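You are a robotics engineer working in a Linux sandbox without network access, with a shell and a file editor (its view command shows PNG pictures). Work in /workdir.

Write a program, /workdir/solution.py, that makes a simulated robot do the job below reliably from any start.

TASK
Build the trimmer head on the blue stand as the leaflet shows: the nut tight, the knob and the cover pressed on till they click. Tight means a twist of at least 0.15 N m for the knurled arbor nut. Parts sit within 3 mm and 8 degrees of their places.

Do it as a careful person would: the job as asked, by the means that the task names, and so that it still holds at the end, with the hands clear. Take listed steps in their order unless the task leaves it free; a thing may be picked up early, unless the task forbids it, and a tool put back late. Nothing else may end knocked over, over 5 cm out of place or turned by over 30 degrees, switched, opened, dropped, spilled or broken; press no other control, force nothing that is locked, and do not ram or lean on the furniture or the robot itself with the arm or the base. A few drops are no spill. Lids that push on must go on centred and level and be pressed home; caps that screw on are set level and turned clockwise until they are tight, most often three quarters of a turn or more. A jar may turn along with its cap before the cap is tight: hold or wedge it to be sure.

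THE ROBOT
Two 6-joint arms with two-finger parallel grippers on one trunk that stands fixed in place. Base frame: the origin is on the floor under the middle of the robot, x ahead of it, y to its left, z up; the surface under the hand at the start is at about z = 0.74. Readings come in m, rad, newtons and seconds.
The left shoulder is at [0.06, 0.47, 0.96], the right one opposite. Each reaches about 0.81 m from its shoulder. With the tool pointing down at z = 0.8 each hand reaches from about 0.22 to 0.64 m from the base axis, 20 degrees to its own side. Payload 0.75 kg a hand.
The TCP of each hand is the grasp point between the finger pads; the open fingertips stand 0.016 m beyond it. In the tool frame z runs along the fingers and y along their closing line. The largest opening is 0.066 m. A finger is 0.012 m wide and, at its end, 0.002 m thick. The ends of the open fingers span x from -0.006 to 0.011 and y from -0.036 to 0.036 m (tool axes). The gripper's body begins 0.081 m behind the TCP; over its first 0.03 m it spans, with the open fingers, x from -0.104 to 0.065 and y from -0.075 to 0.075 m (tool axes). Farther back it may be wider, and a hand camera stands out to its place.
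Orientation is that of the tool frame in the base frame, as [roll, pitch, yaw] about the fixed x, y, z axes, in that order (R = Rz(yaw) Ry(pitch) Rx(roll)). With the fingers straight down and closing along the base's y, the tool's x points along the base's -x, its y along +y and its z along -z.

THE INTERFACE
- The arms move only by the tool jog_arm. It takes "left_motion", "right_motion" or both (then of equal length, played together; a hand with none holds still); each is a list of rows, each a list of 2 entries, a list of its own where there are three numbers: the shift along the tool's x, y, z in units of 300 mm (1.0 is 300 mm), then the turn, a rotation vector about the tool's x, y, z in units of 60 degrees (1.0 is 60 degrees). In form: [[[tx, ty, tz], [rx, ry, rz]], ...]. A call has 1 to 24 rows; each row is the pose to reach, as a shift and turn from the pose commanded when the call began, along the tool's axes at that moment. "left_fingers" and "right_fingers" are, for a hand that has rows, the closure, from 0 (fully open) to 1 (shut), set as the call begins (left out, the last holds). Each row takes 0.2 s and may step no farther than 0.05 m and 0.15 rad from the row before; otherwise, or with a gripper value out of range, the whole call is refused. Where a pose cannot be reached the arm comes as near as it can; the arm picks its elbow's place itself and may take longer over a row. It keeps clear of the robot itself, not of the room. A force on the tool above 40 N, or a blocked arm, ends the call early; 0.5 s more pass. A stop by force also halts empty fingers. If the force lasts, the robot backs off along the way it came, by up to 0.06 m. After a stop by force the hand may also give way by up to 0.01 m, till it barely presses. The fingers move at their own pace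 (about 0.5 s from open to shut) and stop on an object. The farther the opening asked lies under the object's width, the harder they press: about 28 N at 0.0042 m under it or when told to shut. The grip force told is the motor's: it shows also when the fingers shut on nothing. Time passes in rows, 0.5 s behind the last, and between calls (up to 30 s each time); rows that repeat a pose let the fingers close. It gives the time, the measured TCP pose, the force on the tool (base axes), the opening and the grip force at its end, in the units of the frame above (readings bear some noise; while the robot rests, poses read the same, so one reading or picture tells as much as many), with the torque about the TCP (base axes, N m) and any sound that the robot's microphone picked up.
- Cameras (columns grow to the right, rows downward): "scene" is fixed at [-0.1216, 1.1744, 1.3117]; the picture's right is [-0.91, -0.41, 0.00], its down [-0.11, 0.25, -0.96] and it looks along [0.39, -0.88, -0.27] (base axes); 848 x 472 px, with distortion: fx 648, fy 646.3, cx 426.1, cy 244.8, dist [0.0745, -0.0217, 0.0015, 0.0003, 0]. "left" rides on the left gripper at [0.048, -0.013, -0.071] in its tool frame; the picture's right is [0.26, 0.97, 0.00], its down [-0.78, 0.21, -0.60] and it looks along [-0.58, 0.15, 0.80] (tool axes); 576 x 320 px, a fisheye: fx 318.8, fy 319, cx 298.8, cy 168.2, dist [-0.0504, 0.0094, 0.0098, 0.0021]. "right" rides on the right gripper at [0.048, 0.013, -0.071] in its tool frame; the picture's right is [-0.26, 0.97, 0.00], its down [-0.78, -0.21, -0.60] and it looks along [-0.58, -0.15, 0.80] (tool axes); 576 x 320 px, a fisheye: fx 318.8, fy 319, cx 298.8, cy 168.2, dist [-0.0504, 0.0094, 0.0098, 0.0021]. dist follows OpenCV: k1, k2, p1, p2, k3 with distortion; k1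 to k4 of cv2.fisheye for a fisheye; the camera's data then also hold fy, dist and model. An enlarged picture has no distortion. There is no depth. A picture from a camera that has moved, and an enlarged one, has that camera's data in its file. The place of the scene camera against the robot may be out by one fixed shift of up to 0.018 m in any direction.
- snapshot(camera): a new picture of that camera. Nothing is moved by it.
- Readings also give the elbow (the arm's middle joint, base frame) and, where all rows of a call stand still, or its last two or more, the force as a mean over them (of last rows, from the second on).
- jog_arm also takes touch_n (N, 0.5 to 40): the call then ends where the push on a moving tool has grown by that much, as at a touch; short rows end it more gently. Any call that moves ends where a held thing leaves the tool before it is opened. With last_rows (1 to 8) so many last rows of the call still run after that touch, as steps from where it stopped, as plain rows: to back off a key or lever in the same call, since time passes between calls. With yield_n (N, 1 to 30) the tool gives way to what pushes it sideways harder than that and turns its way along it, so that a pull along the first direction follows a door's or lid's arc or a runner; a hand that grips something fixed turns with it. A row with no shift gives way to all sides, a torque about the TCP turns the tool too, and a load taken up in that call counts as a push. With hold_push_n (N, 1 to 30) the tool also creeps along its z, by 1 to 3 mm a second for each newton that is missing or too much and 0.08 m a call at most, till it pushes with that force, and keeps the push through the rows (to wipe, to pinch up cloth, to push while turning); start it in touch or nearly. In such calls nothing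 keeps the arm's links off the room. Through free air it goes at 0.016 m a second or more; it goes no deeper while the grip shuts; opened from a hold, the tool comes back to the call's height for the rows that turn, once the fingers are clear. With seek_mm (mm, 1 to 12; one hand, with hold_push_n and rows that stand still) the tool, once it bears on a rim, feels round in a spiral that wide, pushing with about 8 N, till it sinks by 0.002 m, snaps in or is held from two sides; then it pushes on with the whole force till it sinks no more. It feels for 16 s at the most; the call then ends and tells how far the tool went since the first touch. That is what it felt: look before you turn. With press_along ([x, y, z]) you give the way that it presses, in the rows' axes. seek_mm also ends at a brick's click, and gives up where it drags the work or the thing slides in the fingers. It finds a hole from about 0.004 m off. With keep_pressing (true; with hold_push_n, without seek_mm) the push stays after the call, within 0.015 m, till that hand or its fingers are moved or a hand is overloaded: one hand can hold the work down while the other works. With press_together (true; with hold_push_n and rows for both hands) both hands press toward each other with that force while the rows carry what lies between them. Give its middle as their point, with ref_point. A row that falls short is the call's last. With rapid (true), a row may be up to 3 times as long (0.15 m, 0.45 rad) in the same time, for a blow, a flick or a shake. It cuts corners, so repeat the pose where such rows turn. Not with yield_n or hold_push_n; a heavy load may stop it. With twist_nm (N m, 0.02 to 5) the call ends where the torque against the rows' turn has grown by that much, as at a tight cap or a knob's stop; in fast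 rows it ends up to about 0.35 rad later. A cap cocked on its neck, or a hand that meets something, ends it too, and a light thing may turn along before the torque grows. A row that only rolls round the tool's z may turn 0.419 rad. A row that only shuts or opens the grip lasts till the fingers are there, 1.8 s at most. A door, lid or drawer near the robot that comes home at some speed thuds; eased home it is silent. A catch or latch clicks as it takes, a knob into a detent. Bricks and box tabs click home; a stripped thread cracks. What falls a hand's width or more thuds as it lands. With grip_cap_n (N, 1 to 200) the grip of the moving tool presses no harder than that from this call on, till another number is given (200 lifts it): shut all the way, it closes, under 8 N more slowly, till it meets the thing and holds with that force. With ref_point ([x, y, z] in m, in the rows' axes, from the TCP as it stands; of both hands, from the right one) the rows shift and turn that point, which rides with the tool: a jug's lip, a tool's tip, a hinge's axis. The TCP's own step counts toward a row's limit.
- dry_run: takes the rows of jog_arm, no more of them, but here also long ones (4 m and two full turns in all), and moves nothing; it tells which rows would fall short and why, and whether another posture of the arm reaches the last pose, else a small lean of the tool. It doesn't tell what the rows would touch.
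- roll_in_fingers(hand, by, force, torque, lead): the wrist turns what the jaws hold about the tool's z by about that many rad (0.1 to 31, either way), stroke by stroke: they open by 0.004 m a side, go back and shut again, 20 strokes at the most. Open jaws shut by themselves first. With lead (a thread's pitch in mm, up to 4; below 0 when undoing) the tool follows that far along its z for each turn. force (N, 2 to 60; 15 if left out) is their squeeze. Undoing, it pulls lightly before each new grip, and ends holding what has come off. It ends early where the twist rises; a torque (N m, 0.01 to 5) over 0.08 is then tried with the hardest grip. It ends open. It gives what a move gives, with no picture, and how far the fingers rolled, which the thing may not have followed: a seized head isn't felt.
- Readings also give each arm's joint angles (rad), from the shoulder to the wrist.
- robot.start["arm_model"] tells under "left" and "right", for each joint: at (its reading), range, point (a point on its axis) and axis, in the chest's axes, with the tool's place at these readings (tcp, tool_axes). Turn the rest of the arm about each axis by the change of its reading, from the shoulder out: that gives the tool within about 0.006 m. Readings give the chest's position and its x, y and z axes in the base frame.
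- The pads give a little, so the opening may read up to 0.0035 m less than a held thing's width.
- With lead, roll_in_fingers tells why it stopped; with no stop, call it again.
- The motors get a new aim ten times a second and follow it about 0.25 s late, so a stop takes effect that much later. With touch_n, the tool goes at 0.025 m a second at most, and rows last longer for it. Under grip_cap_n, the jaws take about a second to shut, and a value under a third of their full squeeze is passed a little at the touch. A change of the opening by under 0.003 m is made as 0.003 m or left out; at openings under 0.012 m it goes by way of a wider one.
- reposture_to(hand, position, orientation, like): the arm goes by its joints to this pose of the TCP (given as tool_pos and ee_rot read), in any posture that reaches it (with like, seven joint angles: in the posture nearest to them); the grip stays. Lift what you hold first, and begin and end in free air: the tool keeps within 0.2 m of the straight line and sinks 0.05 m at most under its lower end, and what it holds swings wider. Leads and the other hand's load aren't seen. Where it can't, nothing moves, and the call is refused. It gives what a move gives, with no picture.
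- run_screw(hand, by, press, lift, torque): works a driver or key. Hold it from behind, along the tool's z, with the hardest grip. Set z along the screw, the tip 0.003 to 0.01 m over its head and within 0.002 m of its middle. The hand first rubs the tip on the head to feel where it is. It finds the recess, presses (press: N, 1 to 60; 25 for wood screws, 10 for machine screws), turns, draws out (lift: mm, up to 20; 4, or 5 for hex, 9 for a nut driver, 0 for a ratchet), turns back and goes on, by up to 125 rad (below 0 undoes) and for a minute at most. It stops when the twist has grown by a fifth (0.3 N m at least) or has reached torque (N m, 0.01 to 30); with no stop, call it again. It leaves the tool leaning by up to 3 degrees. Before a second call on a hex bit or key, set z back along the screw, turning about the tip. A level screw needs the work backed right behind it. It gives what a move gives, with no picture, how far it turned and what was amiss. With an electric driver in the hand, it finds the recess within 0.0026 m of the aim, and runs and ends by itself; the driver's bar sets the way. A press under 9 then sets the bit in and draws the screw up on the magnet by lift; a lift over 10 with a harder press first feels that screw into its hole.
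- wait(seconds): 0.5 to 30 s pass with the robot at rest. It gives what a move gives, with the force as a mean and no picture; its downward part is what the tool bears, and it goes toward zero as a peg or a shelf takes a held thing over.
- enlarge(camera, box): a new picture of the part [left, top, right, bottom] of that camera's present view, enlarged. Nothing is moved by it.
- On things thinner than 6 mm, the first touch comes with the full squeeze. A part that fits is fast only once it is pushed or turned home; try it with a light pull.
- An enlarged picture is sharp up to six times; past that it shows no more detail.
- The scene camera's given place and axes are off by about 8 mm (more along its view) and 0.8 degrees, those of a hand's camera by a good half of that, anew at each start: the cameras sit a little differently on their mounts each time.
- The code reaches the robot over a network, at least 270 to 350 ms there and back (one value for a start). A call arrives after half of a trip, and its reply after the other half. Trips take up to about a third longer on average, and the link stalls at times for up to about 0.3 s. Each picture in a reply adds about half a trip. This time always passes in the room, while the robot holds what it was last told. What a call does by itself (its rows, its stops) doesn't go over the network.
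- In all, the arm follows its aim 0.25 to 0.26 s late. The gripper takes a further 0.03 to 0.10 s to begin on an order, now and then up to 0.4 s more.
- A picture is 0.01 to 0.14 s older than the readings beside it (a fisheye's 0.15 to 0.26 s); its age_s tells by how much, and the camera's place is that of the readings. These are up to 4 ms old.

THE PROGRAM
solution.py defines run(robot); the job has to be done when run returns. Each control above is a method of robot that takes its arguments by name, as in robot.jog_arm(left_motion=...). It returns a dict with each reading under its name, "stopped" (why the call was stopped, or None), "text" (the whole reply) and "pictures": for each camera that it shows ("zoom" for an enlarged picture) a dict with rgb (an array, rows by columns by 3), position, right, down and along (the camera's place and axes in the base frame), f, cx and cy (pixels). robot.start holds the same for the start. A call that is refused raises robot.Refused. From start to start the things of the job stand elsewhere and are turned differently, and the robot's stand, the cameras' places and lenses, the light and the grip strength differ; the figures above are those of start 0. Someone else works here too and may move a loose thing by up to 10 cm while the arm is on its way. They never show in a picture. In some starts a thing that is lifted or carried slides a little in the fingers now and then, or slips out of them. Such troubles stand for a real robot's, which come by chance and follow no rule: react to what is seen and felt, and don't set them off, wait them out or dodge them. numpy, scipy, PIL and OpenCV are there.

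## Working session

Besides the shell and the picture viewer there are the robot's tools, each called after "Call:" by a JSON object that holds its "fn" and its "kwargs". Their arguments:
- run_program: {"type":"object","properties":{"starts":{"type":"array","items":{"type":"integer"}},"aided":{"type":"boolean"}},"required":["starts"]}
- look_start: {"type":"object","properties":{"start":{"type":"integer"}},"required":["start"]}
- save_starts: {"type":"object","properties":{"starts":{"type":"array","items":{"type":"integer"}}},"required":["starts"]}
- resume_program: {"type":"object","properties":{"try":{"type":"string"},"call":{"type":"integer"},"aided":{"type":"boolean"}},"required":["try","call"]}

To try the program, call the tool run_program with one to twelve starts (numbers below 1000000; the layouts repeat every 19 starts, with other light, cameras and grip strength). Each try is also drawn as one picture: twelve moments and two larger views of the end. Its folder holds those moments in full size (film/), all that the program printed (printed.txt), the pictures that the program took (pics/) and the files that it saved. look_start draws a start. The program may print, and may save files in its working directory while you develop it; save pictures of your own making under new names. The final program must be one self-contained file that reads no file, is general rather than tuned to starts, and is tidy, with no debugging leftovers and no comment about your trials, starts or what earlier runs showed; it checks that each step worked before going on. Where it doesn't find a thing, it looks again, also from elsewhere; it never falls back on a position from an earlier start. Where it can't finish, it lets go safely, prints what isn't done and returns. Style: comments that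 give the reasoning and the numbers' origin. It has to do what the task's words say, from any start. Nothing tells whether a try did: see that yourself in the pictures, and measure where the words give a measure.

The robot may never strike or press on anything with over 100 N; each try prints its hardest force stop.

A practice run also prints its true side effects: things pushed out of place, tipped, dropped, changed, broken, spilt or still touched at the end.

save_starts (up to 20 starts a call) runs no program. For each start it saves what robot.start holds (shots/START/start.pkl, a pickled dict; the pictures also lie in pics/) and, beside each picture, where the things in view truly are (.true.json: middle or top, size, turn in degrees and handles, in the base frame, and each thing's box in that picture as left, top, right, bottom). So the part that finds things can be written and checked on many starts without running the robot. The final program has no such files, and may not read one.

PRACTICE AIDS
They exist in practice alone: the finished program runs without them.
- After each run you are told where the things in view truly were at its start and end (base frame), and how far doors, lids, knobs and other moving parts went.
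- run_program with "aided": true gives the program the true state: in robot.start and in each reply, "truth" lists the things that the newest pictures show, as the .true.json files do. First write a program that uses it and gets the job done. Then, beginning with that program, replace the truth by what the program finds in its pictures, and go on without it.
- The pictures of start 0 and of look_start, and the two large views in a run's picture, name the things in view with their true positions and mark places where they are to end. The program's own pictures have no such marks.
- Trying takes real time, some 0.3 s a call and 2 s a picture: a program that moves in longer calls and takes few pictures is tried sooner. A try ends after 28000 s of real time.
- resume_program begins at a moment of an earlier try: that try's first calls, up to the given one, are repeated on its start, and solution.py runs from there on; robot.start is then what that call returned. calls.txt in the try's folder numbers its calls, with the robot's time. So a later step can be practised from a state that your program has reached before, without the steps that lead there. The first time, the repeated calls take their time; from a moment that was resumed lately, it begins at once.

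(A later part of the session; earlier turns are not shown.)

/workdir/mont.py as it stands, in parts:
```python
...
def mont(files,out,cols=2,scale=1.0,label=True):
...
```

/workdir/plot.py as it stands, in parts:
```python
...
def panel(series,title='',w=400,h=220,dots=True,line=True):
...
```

```bash
cd /workdir && ls -la runs/007* runs/008* v pics start0/pics shots/0 shots/0/* | head -120; cat runs/008_start15/printed.txt; cat t5.py t7.py t8.py plot.py truth.py mont.py
```

```text
-rw-r--r-- 1 agent agent 2311676 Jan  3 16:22 shots/0/start.pkl

pics:
total 8
drwxr-xr-x 2 agent agent 4096 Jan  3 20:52 .
drwxr-xr-x 9 agent agent 4096 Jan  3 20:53 ..

runs/007_start0:
total 33000
drwxr-xr-x  2 agent agent     4096 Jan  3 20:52 .
drwxr-xr-x 12 agent agent     4096 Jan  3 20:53 ..
-rw-r--r--  1 agent agent     3966 Jan  1  1970 calls.txt
-rw-r--r--  1 agent agent 32220348 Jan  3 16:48 data.pkl
-rw-r--r--  1 agent agent  1547050 Jan  1  1970 film.png
-rw-r--r--  1 agent agent        0 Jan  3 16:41 printed.txt
-rw-r--r--  1 agent agent     6087 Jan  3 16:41 solution.py

runs/007_start11:
total 38540
drwxr-xr-x  2 agent agent     4096 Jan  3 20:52 .
drwxr-xr-x 12 agent agent     4096 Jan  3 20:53 ..
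-rw-r--r--  1 agent agent     3969 Jan  1  1970 calls.txt
-rw-r--r--  1 agent agent 37882751 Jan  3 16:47 data.pkl
-rw-r--r--  1 agent agent  1559414 Jan  1  1970 film.png
-rw-r--r--  1 agent agent        0 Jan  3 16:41 printed.txt
-rw-r--r--  1 agent agent     6087 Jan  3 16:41 solution.py

runs/007_start18:
total 38876
drwxr-xr-x  2 agent agent     4096 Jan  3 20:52 .
drwxr-xr-x 12 agent agent     4096 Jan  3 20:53 ..
-rw-r--r--  1 agent agent     4169 Jan  1  1970 calls.txt
-rw-r--r--  1 agent agent 38212260 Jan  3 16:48 data.pkl
-rw-r--r--  1 agent agent  1567084 Jan  1  1970 film.png
-rw-r--r--  1 agent agent        0 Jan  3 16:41 printed.txt
-rw-r--r--  1 agent agent     6087 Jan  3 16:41 solution.py

runs/008_start15:
total 1700
drwxr-xr-x  2 agent agent    4096 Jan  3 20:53 .
drwxr-xr-x 12 agent agent    4096 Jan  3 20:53 ..
-rw-r--r--  1 agent agent    6755 Jan  1  1970 calls.txt
-rw-r--r--  1 agent agent 1452136 Jan  1  1970 film.png
-rw-r--r--  1 agent agent  241513 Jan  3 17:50 log.pkl
-rw-r--r--  1 agent agent     756 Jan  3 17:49 printed.txt
-rw-r--r--  1 agent agent   21021 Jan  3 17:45 solution.py

shots/0:
total 2272
drwxr-xr-x  3 agent agent    4096 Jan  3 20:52 .
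drwxr-xr-x 21 agent agent    4096 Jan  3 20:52 ..
drwxr-xr-x  2 agent agent    4096 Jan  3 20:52 pics
-rw-r--r--  1 agent agent 2311676 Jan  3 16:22 start.pkl

shots/0/pics:
total 1212
drwxr-xr-x 2 agent agent   4096 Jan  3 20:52 .
drwxr-xr-x 3 agent agent   4096 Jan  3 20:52 ..
-rw-r--r-- 1 agent agent    272 Jan  1  1970 000_left.json
-rw-r--r-- 1 agent agent 252370 Jan  1  1970 000_left.png
-rw-r--r-- 1 agent agent   2084 Jan  1  1970 000_left.true.json
-rw-r--r-- 1 agent agent    275 Jan  1  1970 000_right.json
-rw-r--r-- 1 agent agent 247282 Jan  1  1970 000_right.png
-rw-r--r-- 1 agent agent   2086 Jan  1  1970 000_right.true.json
-rw-r--r-- 1 agent agent    276 Jan  1  1970 000_scene.json
-rw-r--r-- 1 agent agent 702813 Jan  1  1970 000_scene.png
-rw-r--r-- 1 agent agent   2099 Jan  1  1970 000_scene.true.json

start0/pics:
total 1212
drwxr-xr-x 2 agent agent   4096 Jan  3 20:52 .
drwxr-xr-x 3 agent agent   4096 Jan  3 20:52 ..
-rw-r--r-- 1 agent agent    272 Jan  1  1970 000_left.json
-rw-r--r-- 1 agent agent 264337 Jan  1  1970 000_left.png
-rw-r--r-- 1 agent agent    275 Jan  1  1970 000_right.json
-rw-r--r-- 1 agent agent 261371 Jan  1  1970 000_right.png
-rw-r--r-- 1 agent agent    276 Jan  1  1970 000_scene.json
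-rw-r--r-- 1 agent agent 690654 Jan  1  1970 000_scene.png

v:
total 2924
drwxr-xr-x 2 agent agent    4096 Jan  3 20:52 .
drwxr-xr-x 9 agent agent    4096 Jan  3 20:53 ..
-rw-r--r-- 1 agent agent 1688709 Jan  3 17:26 a.png
-rw-r--r-- 1 agent agent 1293387 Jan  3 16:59 b.png
1.6 [ -6.3 -22.6  -1.2   0.2  -0.2  -8.4]  angles: [1.063, 0.353, 0.0, 1.03, 0.007, 1.785, 1.056]
right_elbow: [0.1371, -0.3312, 1.221]
chest position: [-0.0001, -0.0001, 0.9601]
chest axes: [[1.0, 0.0, 0.0], [0.0, 1.0, 0.0], [0.0, 0.0, 1.0]]
49.1 [ -6.4  -6.6 -14.3   0.6  -2.1  -4.3] 
97.1 [  3.3  -9.3 -19.   -1.7   0.3  -3.9] 
147.1 [ -4.5 -15.8   0.6  -2.   -2.8   2. ] 
198.5 [ -7.5 -25.7   3.9   1.5  -6.2 -10.6] ngles: [0.749, 0.04, 0.0, 2.044, -0.002, 1.086, 0.009]
right_elbow: [0.1121, -0.4209, 1.2571]
chest position: [-0.0001, -0.0001, 0.9601]
chest axes: [[1.0, 0.0, 0.0], [0.0, 1.0, 0.0], [0.0, 0.0, 1.0]]
245.9 [ -3.8  -3.2 -24.6  -0.6   6.8  -6.5] 
294.0 [  2.   -8.7 -19.4  -0.6   2.1  -5.5] 
343.6 [ -7.6 -13.6   0.2   2.1  -2.5   0.6] 
from dv import *
from scipy.optimize import least_squares
g={}; exec(open('dev/base1.py').read(),g); Kin=g['Kin']
O=pickle.load(open('standobs.pkl','rb'))
def grav(k,q):
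    T,J=k.fk(q)
    # gravity-like torques: unit masses at elbow, wrist, tool
    A=J[3:].T; out=[]
    Tm=np.eye(4);P=[]
    for i in range(6):
        P.append(Tm[:3,:3]@k.pt[i]+Tm[:3,3]); R=rot(k.ax[i]*(q[i]-k.at[i])); Tm=Tm@pose(R,k.pt[i]-R@k.pt[i])
    P=np.array(P); m=[(P[2],1.0,2),(P[4],.7,4),(apply(T,[0,0,-.1]),.9,6)]
    return np.array([sum(w*9.8*np.cross(c-P[i],-UP)@A[i] for c,w,n in m if i<n) for i in range(6)])
for run in sorted({o['run'] for o in O}):
  for arm in('left','right'):
    S=[o for o in O if o['run']==run and o['arm']==arm and o['f']<1300]; k=Kin({'arm_model':S[0]['model']},arm)
    M=[inv(o['T'])@o['eye'] for o in S]; M0=M[0]
    if run.endswith('t0'): print('mount spread',np.std([gap(M0,m) for m in M],0)*1e3, M0)
    M0=nudged(M0,np.mean([gap(M0,m) for m in M],0))
    t=S[0]['truth']; S0=pose(rot(UP*t['yaw']*DEG),[*t['centre'][:2],.74])
    G=[grav(k,o['q']) for o in S]
    raw=np.array([gap(S0,o['eye']@o['C']) for o in S]); print(run,arm,'raw mean',raw.mean(0)*1e3,'sd',raw.std(0)*1e3)
    for mode in ('off','off+comp','off+comp+play'):
        def res(x,raw=False):
            out=[]
            for o,gq in zip(S,G):
                q=o['q']+x[:6]
                if 'comp' in mode: q=q+x[18:24]*gq
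                if 'play' in mode: q=q+x[24:30]*np.sign(o['qc']-o['q'])
                T=k.fk(q)[0]@nudged(M0,x[6:12])@o['C']
                out.append(gap(nudged(S0,x[12:18]),T))
            out=np.array(out)
            if raw: return out
            return np.r_[(out/[3e-4,3e-4,3e-4,2e-3,2e-3,1e-2]).ravel(),x[:6]/.05,x[6:9]/.004,x[9:12]/.007,x[12:18]/[4e-4,4e-4,4e-4,1e-4,1e-4,.005],x[18:24]/.02,x[24:]/.01]
        s=least_squares(res,np.zeros(30)); r=res(s.x,True); x=s.x*1e3
        with np.printoptions(precision=1): print('  ',mode,'res',r.std(0)*1e3,'off',x[:6],'mnt',x[6:12],*(['comp',x[18:24]] if 'comp' in mode else []),*(['play',x[24:]] if 'play' in mode else []))
from dv import *
from scipy.optimize import least_squares
MOUNT={'left':pose(rot([-0.5438,-0.419,1.2641]),[.0492,-.0123,-.0714]),'right':pose(rot([-0.4477,-0.5827,1.7595]),[.0467,.0123,-.0718])}
def fingers(w,dy=0,zt=16,xt=5,xf=-13,xn=17.5,xa=3.5,za=-5,xcf=-6,xcn=12,yt=1.5,yo=15,xo=17.5,sl=0,zs=0):
    s=Shape('fingers',1.0,1)
    for k in(1,-1):
        Y=lambda z,o=0:k*(w/2+dy+o+sl*(16-z)/50)
        s.spacing=.6; s.line((xt,Y(16),zt+zs),(-xt,Y(16),zt-zs)); s.spacing=1.2
        for a,b,L in (((-xt,0,zt-zs),(xf,0,-35),45),((xt,0,zt+zs),(xn,0,-30),40),((xa,0,za),(xcf,0,-35),25),((xa,0,za),(xcn,0,-30),22),((xt,yt,zt+zs),(xo,yo,-30),40)):
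            a=np.array([a[0],Y(a[2],a[1]),a[2]]);b=np.array([b[0],Y(b[2],b[1]),b[2]]);n=int(L/1.3)
            s._add(a+np.outer((np.arange(n)+.5)/n,b-a),np.tile(unit(b-a),(n,1)))
    return s
if __name__=='__main__':
  D=[d for d in dataset('fingers') if d['w']>.03 and d['v'].f>400]
  par=defaults(fingers); par.pop('w'); keys=sorted({(d['run'],d['arm']) for d in D}); P={}
  for d in D: d['v'].eye=MOUNT[d['arm']]
  for k in keys:
    d=[d for d in D if (d['run'],d['arm'])==k][0]
    f=search(d['v'],fingers(65.9,**par),[shift(z=z) for z in np.arange(-.009,.01,.003)],.012,firmness(.005,.01,.01)); P[k]=f.T; print(k,f.score)
  free=[k for k in par if k!='zt']; m=len(free)
  for reach in (25,18,12,8,5,4,3,3):
    data=[]
    for d in D:
        k=(d['run'],d['arm']); v=d['v']; s=fingers(d['w']*1e3,**par); uv,n=outline(v,P[k],s.points*MM,s.tangents); ok=v.shows(uv)
        o,c=v.crossings(uv[ok],n[ok],reach); like=c*np.exp(-.5*(o/(reach/2))**2); j=like.argmax(1); r=np.arange(len(j))
        dP=[(fingers(d['w']*1e3,**dict(par,**{f:par[f]+1e-4})).points-s.points)[ok]/1e-4 for f in free]
        data.append((v,k,s.points[ok],np.array(dP),uv[ok]+n[ok]*o[r,j][:,None],n[ok],np.sqrt(like[r,j])))
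    def res(x):
        out=[x[:m]*.5,np.mean([gap(np.eye(4),nudged(P[k],x[m+6*i:m+6*i+6]*1e-3))[3:] for i,k in enumerate(keys)],0)*3e3]
        for v,k,Q,dP,tg,n,w in data:
            i=keys.index(k); T=nudged(P[k],x[m+6*i:m+6*i+6]*1e-3)
            out.append(((v.project(apply(T,(Q+np.tensordot(x[:m],dP,1))*MM))-tg)*n).sum(1)*w)
        for i,k in enumerate(keys): out.append(gap(np.eye(4),nudged(P[k],x[m+6*i:m+6*i+6]*1e-3))/[.005,.005,.005,.005,.005,.005])
        return np.concatenate(out)
    s=least_squares(res,np.zeros(m+6*len(keys)),loss='soft_l1',f_scale=max(.7,reach/6))
    for f,x in zip(free,s.x): par[f]+=x
    for i,k in enumerate(keys): P[k]=nudged(P[k],s.x[m+6*i:m+6*i+6]*1e-3)
  print({k:round(float(v),2) for k,v in par.items()})
  pickle.dump((par,P),open('fing.pkl','wb'))
  for k in keys: print(k,gap(np.eye(4),P[k])*1e3)
  mont([draw(d['v'],[(fingers(d['w']*1e3,**par),P[(d['run'],d['arm'])])],gain=2) for d in D[0:24:4]],'v/a.png',3,.8)
from dv import *
from scipy.optimize import least_squares
from t7 import MOUNT
g={}; exec(open('dev/base1.py').read(),g); Kin=g['Kin']
O=pickle.load(open('standobs.pkl','rb')); par,PF=pickle.load(open('fing.pkl','rb'))
for run in sorted({o['run'] for o in O}):
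  for arm in('left','right'):
    S=[o for o in O if o['run']==run and o['arm']==arm]; k=Kin({'arm_model':S[0]['model']},arm); M0=MOUNT[arm]
    t=S[0]['truth']; S0=pose(rot(UP*t['yaw']*DEG),[*t['centre'][:2],.74])
    for mode in('scale+z','z','scale'):
        def res(x,raw=False):
            out=[]
            for o in S:
                C=o['C'].copy(); C[:3,3]*=1+x[18]
                out.append(gap(nudged(S0,x[12:18]),k.fk(o['q']+x[:6])[0]@nudged(M0,x[6:12])@C))
            out=np.array(out)
            if raw: return out
            return np.r_[(out/[3e-4,3e-4,3e-4,2e-3,2e-3,2e-2]).ravel(),x[:6]/.03,x[6:9]/.01,x[9:12]/.007,x[12:18]/[4e-4,4e-4,.02 if 'z' in mode else 1e-4,1e-4,1e-4,.005],x[18]/(.03 if 'scale' in mode else 1e-5)]
        s=least_squares(res,np.zeros(19)); r=res(s.x,True); x=s.x*1e3; sd=np.sqrt(np.diag(np.linalg.inv(s.jac.T@s.jac)))*1e3
        tip=nudged(M0,s.x[6:12])@inv(M0)@PF[(run,arm)]
        with np.printoptions(precision=1): print(run[4:],arm,mode,'res',r.std(0)*1e3,'scale %.1f±%.1f z %.1f±%.1f'%(x[18],sd[18],x[14],sd[14]),'tip',apply(tip,[0,0,.016])*1e3,rotvec(tip[:3,:3])*1e3)
import cv2,numpy as np
COL=[(200,0,0),(0,0,220),(0,150,0),(150,0,150),(0,140,200),(90,90,90)]
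def panel(series,title='',w=400,h=220,dots=True,line=True):
    im=np.full((h,w,3),255,np.uint8)
    X=np.concatenate([np.asarray(s[0],float) for s in series]);Y=np.concatenate([np.asarray(s[1],float) for s in series])
    x0,x1,y0,y1=X.min(),X.max()+1e-12,Y.min(),Y.max()+1e-12
    f=lambda x,y:(int(40+(x-x0)/(x1-x0)*(w-50)),int(h-18-(y-y0)/(y1-y0)*(h-36)))
    if y0<0<y1: cv2.line(im,f(x0,0),f(x1,0),(200,200,200))
    if x0<0<x1: cv2.line(im,f(0,y0),f(0,y1),(200,200,200))
    for k,(x,y) in enumerate(series):
        P=[f(a,b) for a,b in zip(x,y)]
        if line: cv2.polylines(im,[np.array(P)],False,COL[k%6],1,cv2.LINE_AA)
        if dots:
            for p in P: cv2.circle(im,p,2,COL[k%6],-1)
    for t,p in (('%.3g'%y1,(0,22)),('%.3g'%y0,(0,h-18)),('%.3g'%x0,(36,h-3)),('%.3g'%x1,(w-45,h-3)),(title,(80,12))): cv2.putText(im,t,p,0,.38,(0,0,0),1,cv2.LINE_AA)
    return im
import json
def truth(s):
    t={}
    for c in ['scene','left','right']:
        for th in json.load(open(f'/workdir/shots/{s%19}/pics/000_{c}.true.json'))['things']:
            if 'size' in th: t[(th['name'],tuple(th['centre']))]=th
    return list(t.values())
import sys, cv2, numpy as np
def mont(files,out,cols=2,scale=1.0,label=True):
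    ims=[]
    for f in files:
        im=cv2.imread(f) if isinstance(f,str) else f
        if scale!=1: im=cv2.resize(im,None,fx=scale,fy=scale,interpolation=cv2.INTER_CUBIC if scale>1 else cv2.INTER_AREA)
        im=im.copy()
        if label and isinstance(f,str): cv2.putText(im,'/'.join(f.split('/')[-3:]).replace('/pics',''),(4,14),0,0.45,(0,255,255),1,cv2.LINE_AA)
        ims.append(im)
    h=max(i.shape[0] for i in ims); w=max(i.shape[1] for i in ims)
    rows=(len(ims)+cols-1)//cols
    M=np.zeros((rows*h,cols*w,3),np.uint8)
    for k,i in enumerate(ims): M[k//cols*h:k//cols*h+i.shape[0],k%cols*w:k%cols*w+i.shape[1]]=i
    cv2.imwrite(out,M)
if __name__=='__main__':
    mont(sys.argv[4:],sys.argv[1],int(sys.argv[2]),float(sys.argv[3]))
```

View /workdir/start0/pics/000_scene.png

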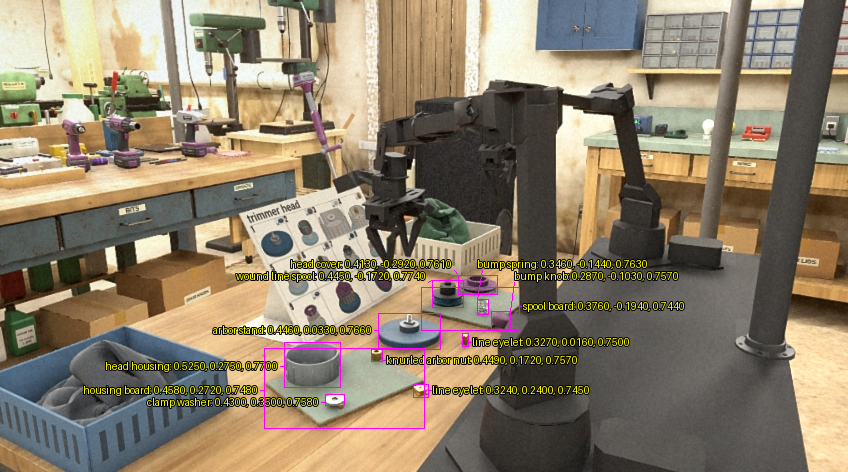

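```bash
cd /workdir && cat > t9.py <<'E'
from dv import *
from plot import panel
L=pickle.load(open('runs/008_start15/log.pkl','rb'))
ims=[]
for side in('left','right'):
    S=[l for l in L if l['side']==side]
    groups=[];
    for l in S:
        if l['tag']=='rep': groups.append([])
        groups[-1].append(l)
    for j in range(6):
        ser=[]
        for G in groups:
            q=np.array([l['q'][j] for l in G]); a=np.array([l['aim'][j] for l in G])
            ser.append((np.diff(q)*1e3,(a-q)[1:]*1e3))
        ims.append(panel(ser,f'{side} j{j} lag vs dq',line=False))
mont(ims,'v/a.png',3)
ims=[]
for side in('left','right'):
    S=[l for l in L if l['side']==side]
    groups=[];
    for l in S:
        if l['tag']=='rep': groups.append([])
        groups[-1].append(l)
    for j in range(6):
        ser=[]
        for G in groups:
            q=np.array([l['q'][j] for l in G]); a=np.array([l['aim'][j] for l in G]); tau=np.array([(l['J'].T@np.r_[l['F'],l['M']])[j] for l in G])
            ser.append(((a-q)*1e3,tau)); print(side,j,np.polyfit(a-q,tau,1), G[0]['q'][j])
        ims.append(panel(ser,f'{side} j{j} tau vs lag',line=False))
mont(ims,'v/b.png',3)
print(np.diff([l['t'] for l in L[:20]]))
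E
python3 t9.py
```

```text
left 0 [-21.6849   0.0121] 0.7477592976718336
left 0 [-19.2161   0.0673] 0.6495420112874422
left 0 [-17.433    0.0533] 0.8924468287864783
left 0 [-19.9984   0.023 ] 0.6647827052953051
left 1 [-35.6766  -0.3823] 0.03791894270541526
left 1 [-36.2923  -0.4024] 0.44761594673021293
left 1 [8.8314 0.2787] 0.9631199755979652
left 1 [-31.4597  -0.1708] -0.18747095620046553
left 2 [-108.7532   -0.6125] 2.049931307101336
left 2 [-104.4235   -0.8274] 1.588249979661036
left 2 [-12.6721  -0.2637] 0.6627260144752288
left 2 [-114.1012   -0.6746] 2.454398661623293
left 3 [ 0.111  -0.0051] -0.000301895597347692
left 3 [-0.9325  0.0251] -0.000618919647051496
left 3 [-5.1825  0.0117] 0.0016542472735362641
left 3 [-3.4642  0.0195] 0.0019433358139059678
left 4 [-28.9509  -0.0717] 1.0784813836300158
left 4 [-30.9464  -0.0661] 1.1294649066052602
left 4 [-71.9088  -0.0636] 1.5444764331963863
left 4 [6.9977 0.0208] 0.8934032413865395
left 5 [-4.3373  0.0134] 0.00759626117148442
left 5 [-6.3904  0.0107] 0.0035044347173126544
left 5 [-7.3796  0.0014] 0.0031141958812046172
left 5 [-3.3408  0.0024] -0.0027473048893402637
right 0 [-14.3952   0.0572] 0.749403742320623
right 0 [-21.7724   0.0216] 0.6472820673373542
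right 0 [-27.2128   0.0196] 0.8940208889119323
right 0 [-21.8227  -0.0071] 0.6686551224156462
right 1 [-49.3637  -0.4949] 0.04120220925655143
right 1 [-48.9592  -0.5023] 0.4443511393922397
right 1 [-5.7985  0.0152] 0.9638638696703014
right 1 [-18.9412  -0.0794] -0.18967347098176937
right 2 [-122.0928   -0.9432] 2.0444095782537017
right 2 [-116.7559   -1.2136] 1.59792347387571
right 2 [1.442  0.0059] 0.6604534295024014
right 2 [-100.6453   -0.6068] 2.454521483895314
right 3 [-4.6271  0.0236] -0.0014929195572815804
right 3 [-2.5063 -0.001 ] 0.0006006580010665553
right 3 [1.6452 0.0017] 0.0005171988497493195
right 3 [ 6.1159 -0.01  ] -0.0020760548053047664
right 4 [-0.0503 -0.0295] 1.0848392784915015
right 4 [-11.8621  -0.0361] 1.1211583647941956
right 4 [-81.3695   0.4502] 1.544116656803002
right 4 [-45.6151  -0.0514] 0.8935859510469335
right 5 [-6.99    0.0054] 0.009684859010430077
right 5 [-7.9384  0.003 ] 0.005607794498911712
right 5 [-8.8673  0.0062] 0.00463032567789998
right 5 [-6.0663 -0.0108] -0.001468793446828624
[1.  1.4 1.1 1.  1.  1.  1.1 1.  1.4 1.1 1.  1.  1.  1.1 1.  1.4 1.2 1.  1. ]
```

View /workdir/v/a.png

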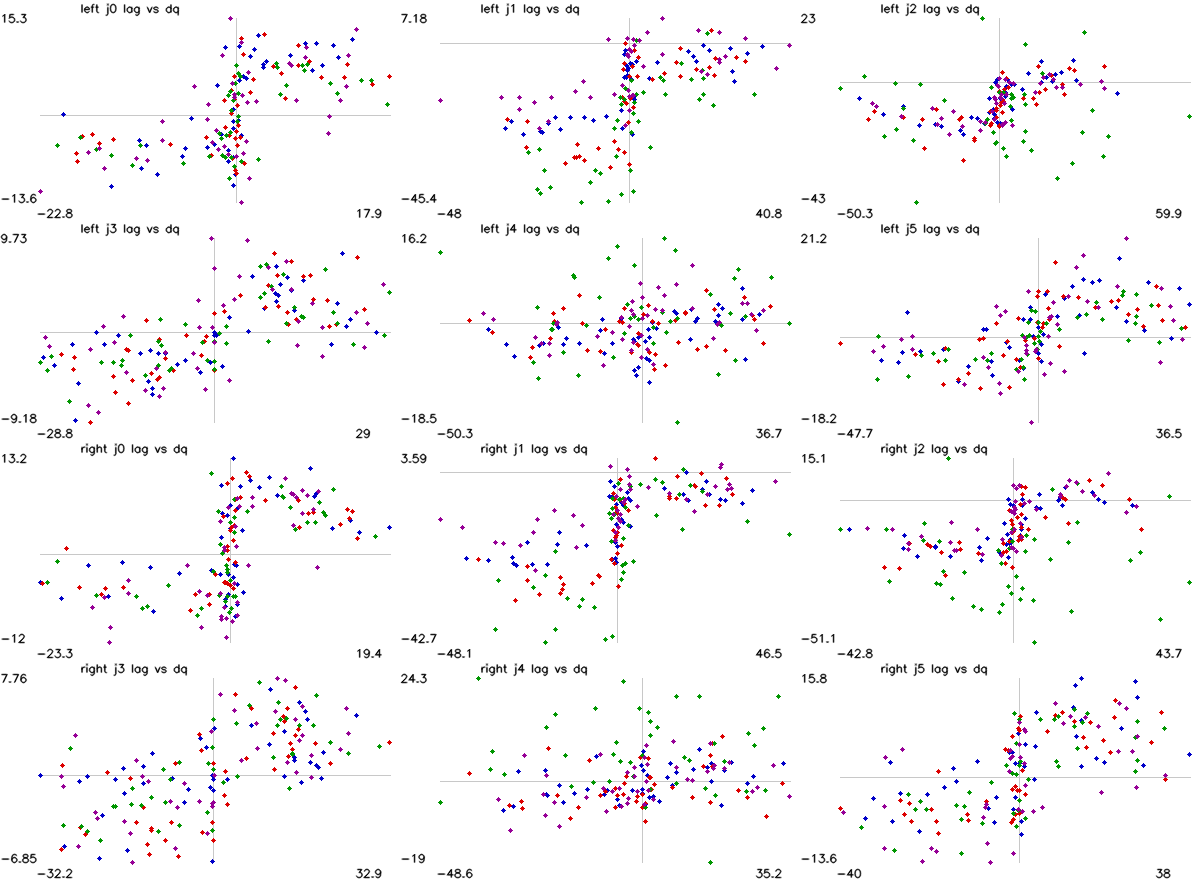

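View /workdir/v/b.png

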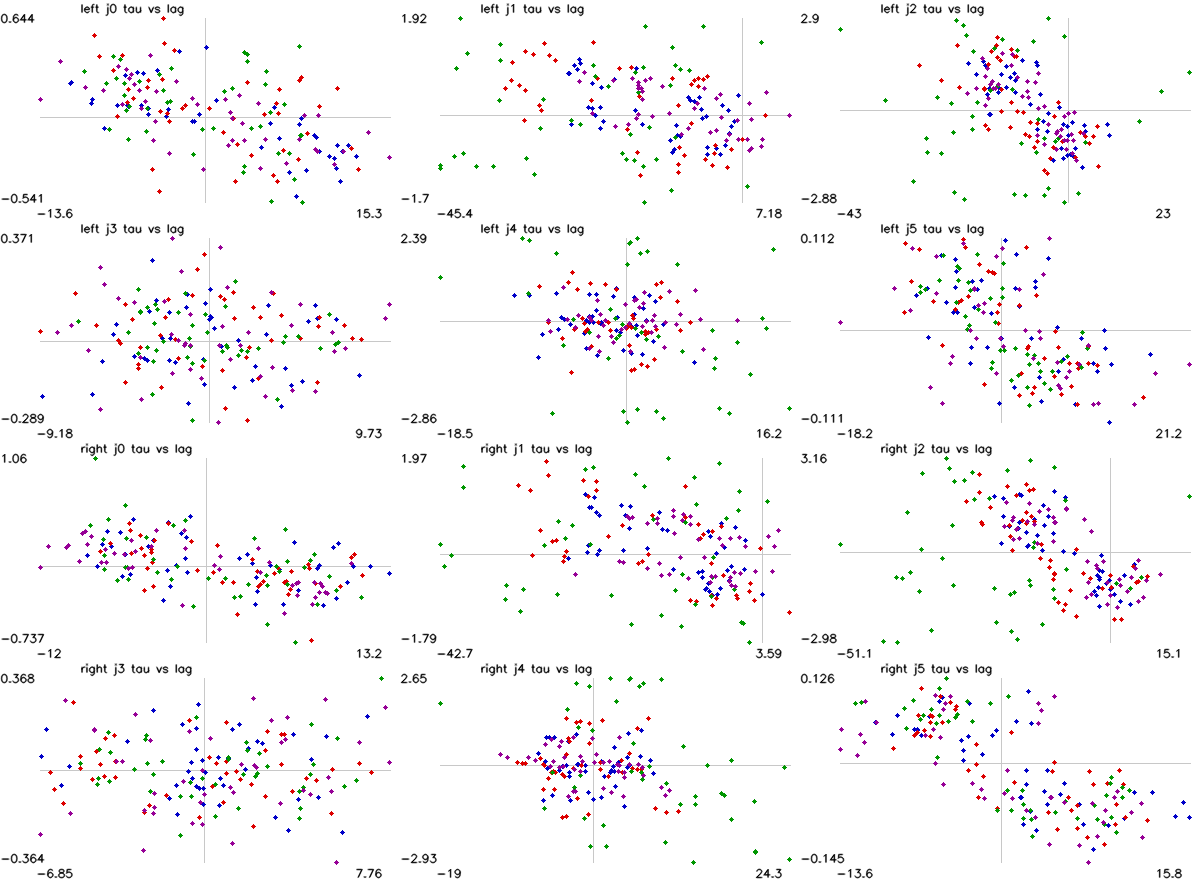

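```bash
cd /workdir && cat > t9b.py <<'E'
from dv import *
from plot import panel
np.set_printoptions(precision=2,suppress=True,linewidth=200)
L=pickle.load(open('runs/008_start15/log.pkl','rb'))
ims=[]
for side in('left','right'):
    S=[l for l in L if l['side']==side]
    groups=[];
    for l in S:
        if l['tag']=='rep': groups.append([])
        groups[-1].append(l)
    for G in groups:
        d=np.array([l['q']-l['qr'] for l in G])*1e3; c=np.array([l['J']@(l['q']-l['qr']) for l in G])*1e3
        print(side,'q-qr',d.mean(0),d.std(0),'cart',c.mean(0),c.std(0))
    for j in range(6):
        ser=[]
        for G in groups:
            q=np.array([l['qr'][j] for l in G]); a=np.array([l['aim'][j] for l in G])
            ser.append((np.diff(q)*1e3,(a-q)[1:]*1e3))
        ims.append(panel(ser,f'{side} j{j} lag vs dq',line=False))
mont(ims,'v/a.png',3)
for l in L[:22]: print(l['tag'],(l['aim']-L[0]['aim'])*1e3,(l['q']-L[0]['aim'])*1e3,(l['qr']-L[0]['aim'])*1e3)
E
python3 t9b.py
```

```text
left q-qr [-0.57  0.3   0.16  0.01 -0.52 -0.55] [0.74 0.78 0.73 0.82 0.88 1.15] cart [ 0.15  0.11 -0.14 -0.06 -0.03  0.03] [0.24 0.24 0.24 1.02 0.97 0.83]
left q-qr [-0.45  0.33  0.17 -0.03 -0.44 -0.26] [0.81 0.72 0.86 0.99 1.14 0.97] cart [ 0.12  0.17 -0.19  0.06  0.03  0.17] [0.28 0.23 0.26 0.94 1.03 0.96]
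left q-qr [-0.23  0.29 -0.05 -0.16 -0.17 -0.23] [0.71 1.12 2.05 0.84 1.44 0.92] cart [ 0.14  0.09 -0.15  0.14 -0.08 -0.02] [0.33 0.31 0.42 1.07 0.87 1.03]
left q-qr [-0.65  0.32  0.08 -0.35 -0.78 -0.31] [0.88 0.76 0.88 0.98 1.1  1.54] cart [ 0.2   0.1  -0.1  -0.02 -0.47  0.11] [0.26 0.24 0.2  0.96 0.99 1.14]
right q-qr [-0.08  0.51 -0.17 -0.06 -0.3  -0.13] [0.85 0.78 0.91 0.9  0.93 0.91] cart [ 0.09  0.04 -0.12 -0.07  0.    0.08] [0.27 0.24 0.28 0.97 0.88 0.93]
right q-qr [ 0.    0.67 -0.49 -0.03  0.05 -0.02] [0.66 0.76 0.79 0.78 1.16 0.89] cart [ 0.07  0.05 -0.17 -0.16  0.16  0.02] [0.28 0.26 0.34 1.06 1.12 0.97]
right q-qr [-0.1   1.18 -1.5  -0.15  0.43  0.22] [0.58 1.32 2.17 0.92 1.58 0.85] cart [ 0.14  0.04 -0.24 -0.19 -0.05 -0.3 ] [0.25 0.28 0.37 1.15 0.95 0.95]
right q-qr [ 0.14  0.66 -0.27  0.05 -0.17 -0.24] [0.8  0.82 0.71 1.   0.76 1.34] cart [ 0.04  0.08 -0.09 -0.1   0.2   0.35] [0.27 0.19 0.21 0.91 1.02 1.03]
rep [0. 0. 0. 0. 0. 0.] [ 6.35 22.57  1.19 -0.23  0.25  8.38] [ 7.59 22.65  0.25  0.07  1.77  7.78]
step [-19.28  18.14  17.89  17.59 -14.66 -20.54] [ -8.13  21.47  17.78  11.9   -9.16 -10.94] [ -8.41  21.65  17.25  12.07  -8.23 -11.22]
hold [-19.28  18.14  17.89  17.59 -14.66 -20.54] [-14.03  23.31  17.07  17.51  -8.21 -15.52] [-13.41  22.65  17.25  17.07  -8.23 -15.22]
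step [-16.4  -24.37  20.73  17.63   5.45  11.3 ] [-14.3    1.3   19.68  17.88   4.97  -0.76] [-13.41   0.65  19.25  17.07   5.77   0.78]
step [  5.01 -29.7   35.82 -14.18 -18.55  23.76] [ -6.21  -7.65  34.33  -5.11 -14.63  12.2 ] [ -4.41  -6.35  33.25  -6.93 -13.23  14.78]
step [ 14.73 -22.25  32.84 -21.13 -23.79  35.39] [  5.65  -6.17  32.93 -15.35 -15.5   23.05] [  7.59  -6.35  33.25 -15.93 -15.23  24.78]
step [ -2.45 -32.89  36.76   7.96   4.91 -16.02] [  4.77 -12.01  37.69   4.92   3.37 -10.62] [  5.59 -12.35  37.25   5.07   3.77  -9.22]
step [ 7.33 20.71 34.38 19.41 12.33 21.04] [ 2.64 21.81 39.57 15.54 15.31 21.33] [ 2.59 21.65 38.25 16.07 15.77 19.78]
step [-15.86 -25.76  -8.6   -4.01  -3.93  28.87] [-6.49 -0.57  2.99 -3.98 -0.31 32.32] [-6.41 -1.35  4.25 -2.93 -1.23 30.78]
hold [-15.86 -25.76  -8.6   -4.01  -3.93  28.87] [-6.55  0.25  1.21 -4.05 -1.35 32.3 ] [-6.41 -1.35  2.25 -2.93 -1.23 30.78]
step [-13.77  18.44 -28.49  18.29   8.96 -10.46] [ -9.11  20.53 -11.16  17.69   6.64  -5.46] [ -8.41  21.65 -11.75  17.07   7.77  -4.22]
step [-10.47  32.53  19.76 -12.09  25.68  19.73] [-9.43 37.73 11.97 -8.72 32.39 13.33] [-8.41 38.65 12.25 -8.93 31.77 14.78]
step [-20.78  -2.28  32.26   4.68  21.77  -9.73] [-9.77 19.03 29.52  1.52 30.46 -3.52] [-8.41 17.65 30.25  2.07 29.77 -2.22]
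step [-12.32  16.25  27.52  -6.08  25.11 -19.91] [ -9.13  18.22  31.26  -3.21  28.49 -14.72] [ -8.41  17.65  31.25  -2.93  29.77 -13.22]
step [-21.84  30.86  34.27   8.96  -9.48 -19.09] [-15.39  33.31  35.09   3.15  -3.36 -13.94] [-15.41  31.65  35.25   3.07  -3.23 -15.22]
step [  0.47  26.07 -14.74 -13.08 -12.6  -22.63] [ -6.54  33.19  -8.92 -12.77  -1.54 -21.54] [ -6.41  31.65  -8.75 -11.93  -3.23 -22.22]
hold [  0.47  26.07 -14.74 -13.08 -12.6  -22.63] [ -5.66  32.45  -8.76 -12.75  -2.97 -22.66] [ -4.41  31.65  -8.75 -13.93  -1.23 -22.22]
step [-14.07 -23.25 -28.68   7.19  11.57 -23.51] [ -8.98   1.08 -15.67   1.87  10.62 -21.93] [ -8.41   0.65 -15.75   2.07  10.77 -22.22]
step [-14.62 -25.14 -29.71 -17.45 -17.59 -32.67] [-14.17  -0.71 -18.96 -16.26 -13.91 -34.33] [-13.41  -1.35 -18.75 -16.93 -13.23 -32.22]
step [ 11.27  15.22   1.7    7.6  -16.5    1.99] [ -0.58  26.05  -5.74   6.29 -13.24 -14.71] [  0.59  24.65  -4.75   5.07 -13.23 -13.22]
step [ 20.14  27.94 -11.62  21.79   9.58 -14.6 ] [  8.82  33.36  -1.77  19.49   6.66 -18.37] [  8.59  33.65  -1.75  19.07   7.77 -18.22]
step [ 14.67  28.5   10.38 -11.24  17.2   25.09] [ 9.22 38.61  7.33 -8.69 15.19 18.12] [ 8.59 38.65  5.25 -8.93 17.77 17.78]
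```

View /workdir/v/a.png

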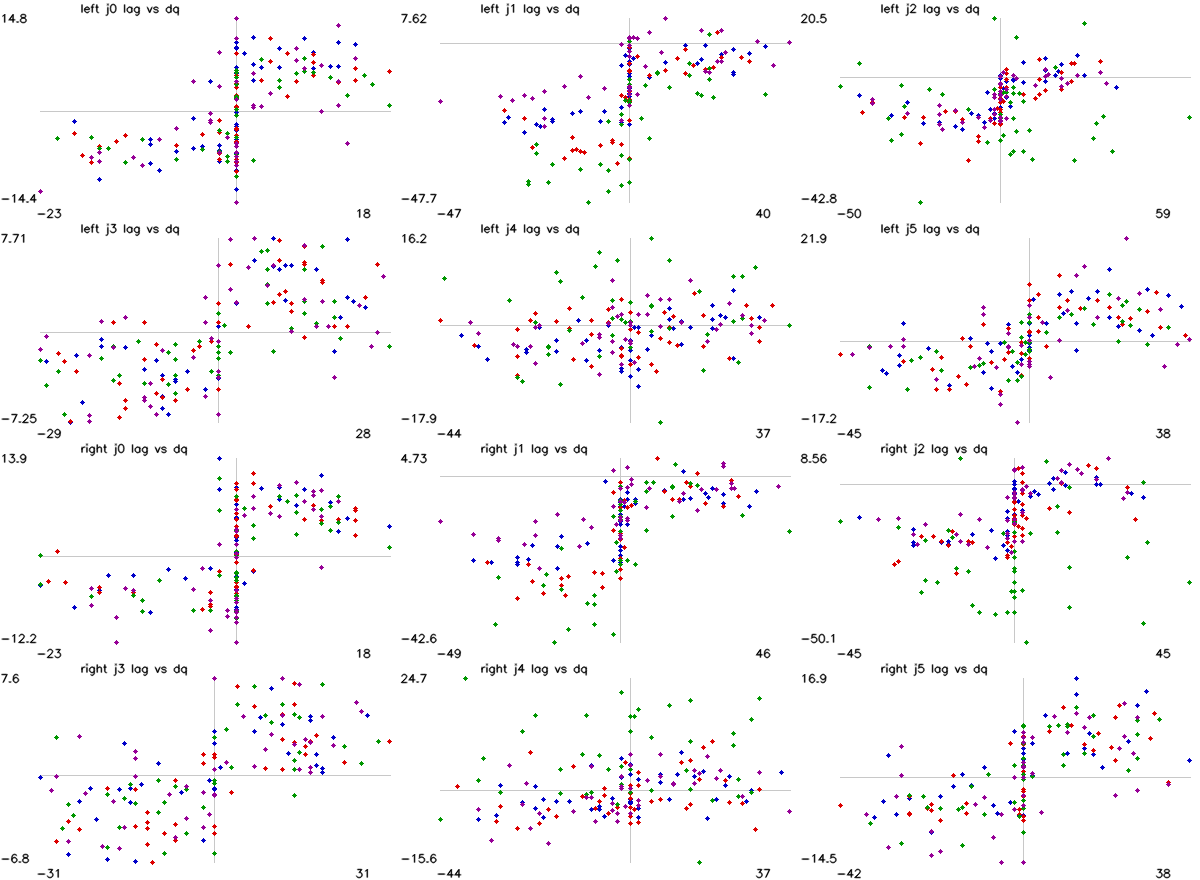

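```bash
cd /workdir && tail -15 runs/006_start15/solution.py; cat > t9c.py <<'E'
from dv import *
from plot import panel
L=pickle.load(open('runs/006_start15/log.pkl','rb'))
print(type(L),len(L))
if not isinstance(L[0],dict): L=L[0]
L=[l for l in L if l['qc'] is not None][3:]
q=np.array([l['q'] for l in L]);a=np.array([l['qc'] for l in L]); n=np.arange(len(q))
mont([panel([(n,(a-np.median(a,0))[:,j]*1e3),(n,(q-np.median(a,0))[:,j]*1e3)],f'j{j}',w=1300,h=200) for j in range(6)],'v/a.png',1)
E
python3 t9c.py
```

```text
        x=int(np.clip(c[0],half,576-half)); y=int(np.clip(c[1],10,310)); hy=min(half,y,320-y)
        return s.robot.enlarge(camera=s.n,box=[x-half,y-hy,x+half,y+hy])
def TR(r,n,i=0): return [t for t in r['truth'] if t['name'].endswith(n)][i]
def run(robot):
    L,Rr=Arm(robot,'left'),Arm(robot,'right')
    Rr.go(pose(down(.6),[.25,-.35,1.0]))
    for A,p in ((L,[.40,.05,.87]),(L,[.35,.30,.87]),(Rr,[.40,-.15,.87])):
        if A is Rr: L.go(pose(down(-.6),[.25,.35,1.0]))
        A.go(pose(down(A.az(p)),p)); q0=A.qc.copy()
        st=np.array([.002,.003,.003,.006,.006,.008])
        for sg in (1,)*14+(-1,)*24+(1,)*24+(-1,)*14:
            A.play([A.qc+sg*st*[1,1,1,1,1,1]])
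        for big in (1,-1,1,-1):
            A.play([A.qc+big*st*k*3 for k in range(1,7)])
    pickle.dump((L.log,Rr.log),open('log.pkl','wb'))
<class 'tuple'> 2
```

View /workdir/v/a.png

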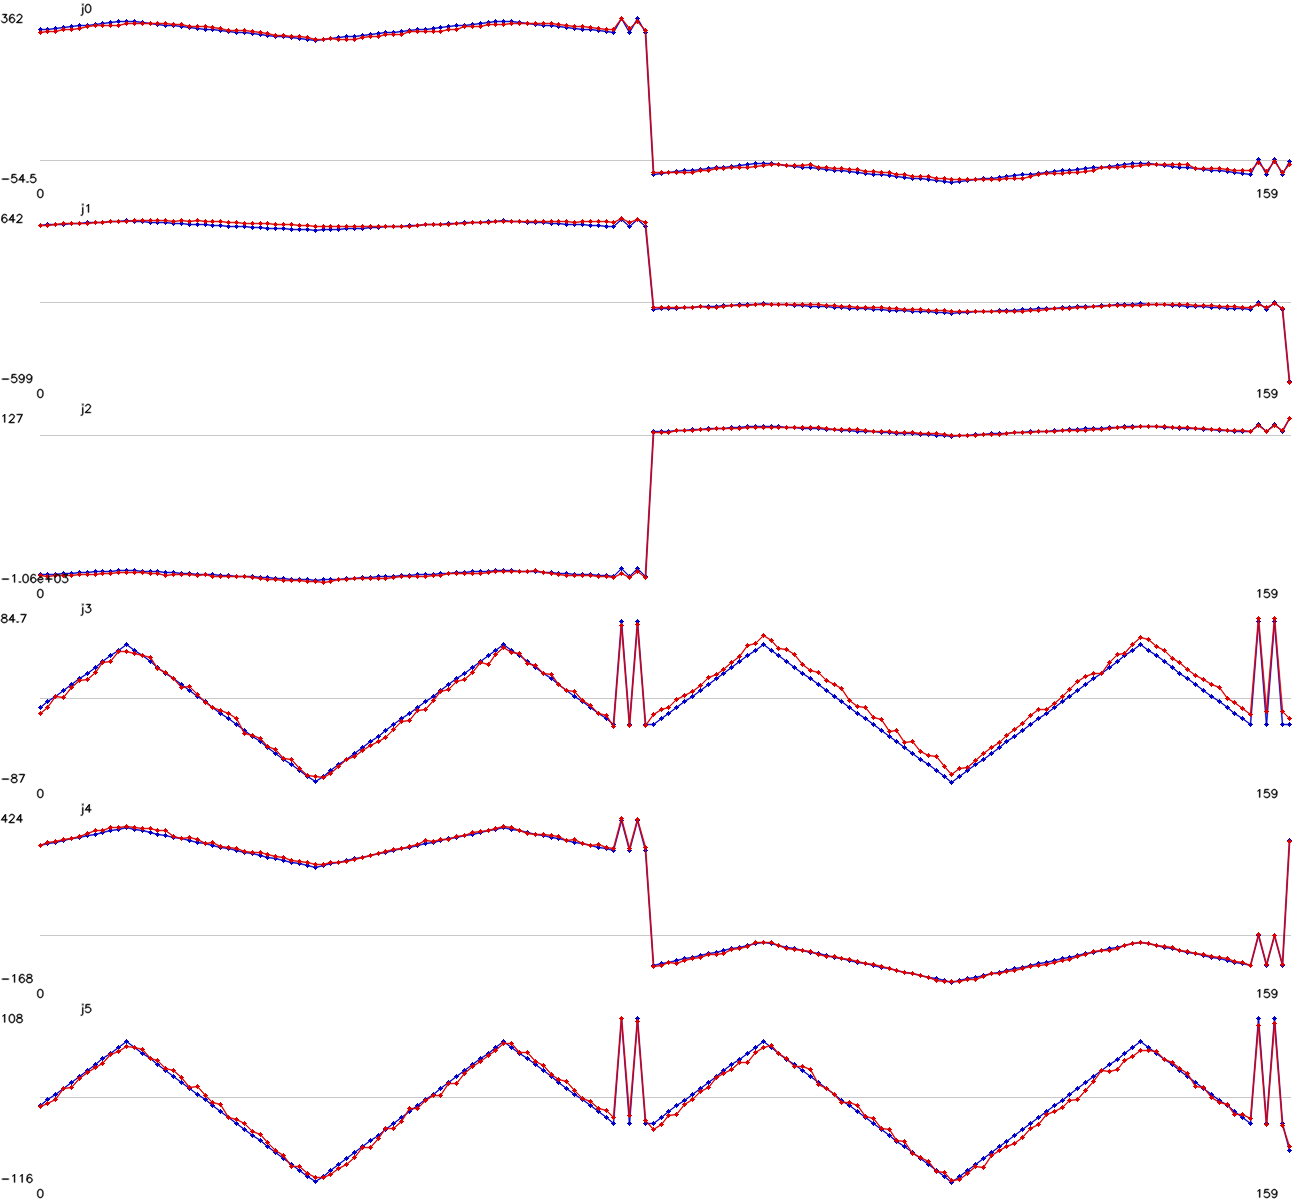

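```bash
cd /workdir && cat > t9c.py <<'E'
from dv import *
from plot import panel
L=pickle.load(open('runs/006_start15/log.pkl','rb'))[0]
L=[l for l in L if l['qc'] is not None][3:]
L=L[:73]+L[79:153]
q=np.array([l['q'] for l in L]);a=np.array([l['qc'] for l in L]);qr=np.array([l['qr'] for l in L]); n=np.arange(len(q))
tau=np.array([l['tau'] for l in L]); kp=[43,265,227,78,37,10.4]
mont([panel([(n,(a-q)[:,j]*1e3),(n,(a-qr)[:,j]*1e3),(n,-tau[:,j]/kp[j]*1e3*(j not in(3,4)))],f'j{j}',w=1300,h=200) for j in range(6)],'v/a.png',1)
E
python3 t9c.py
```

```text
(no output)
```

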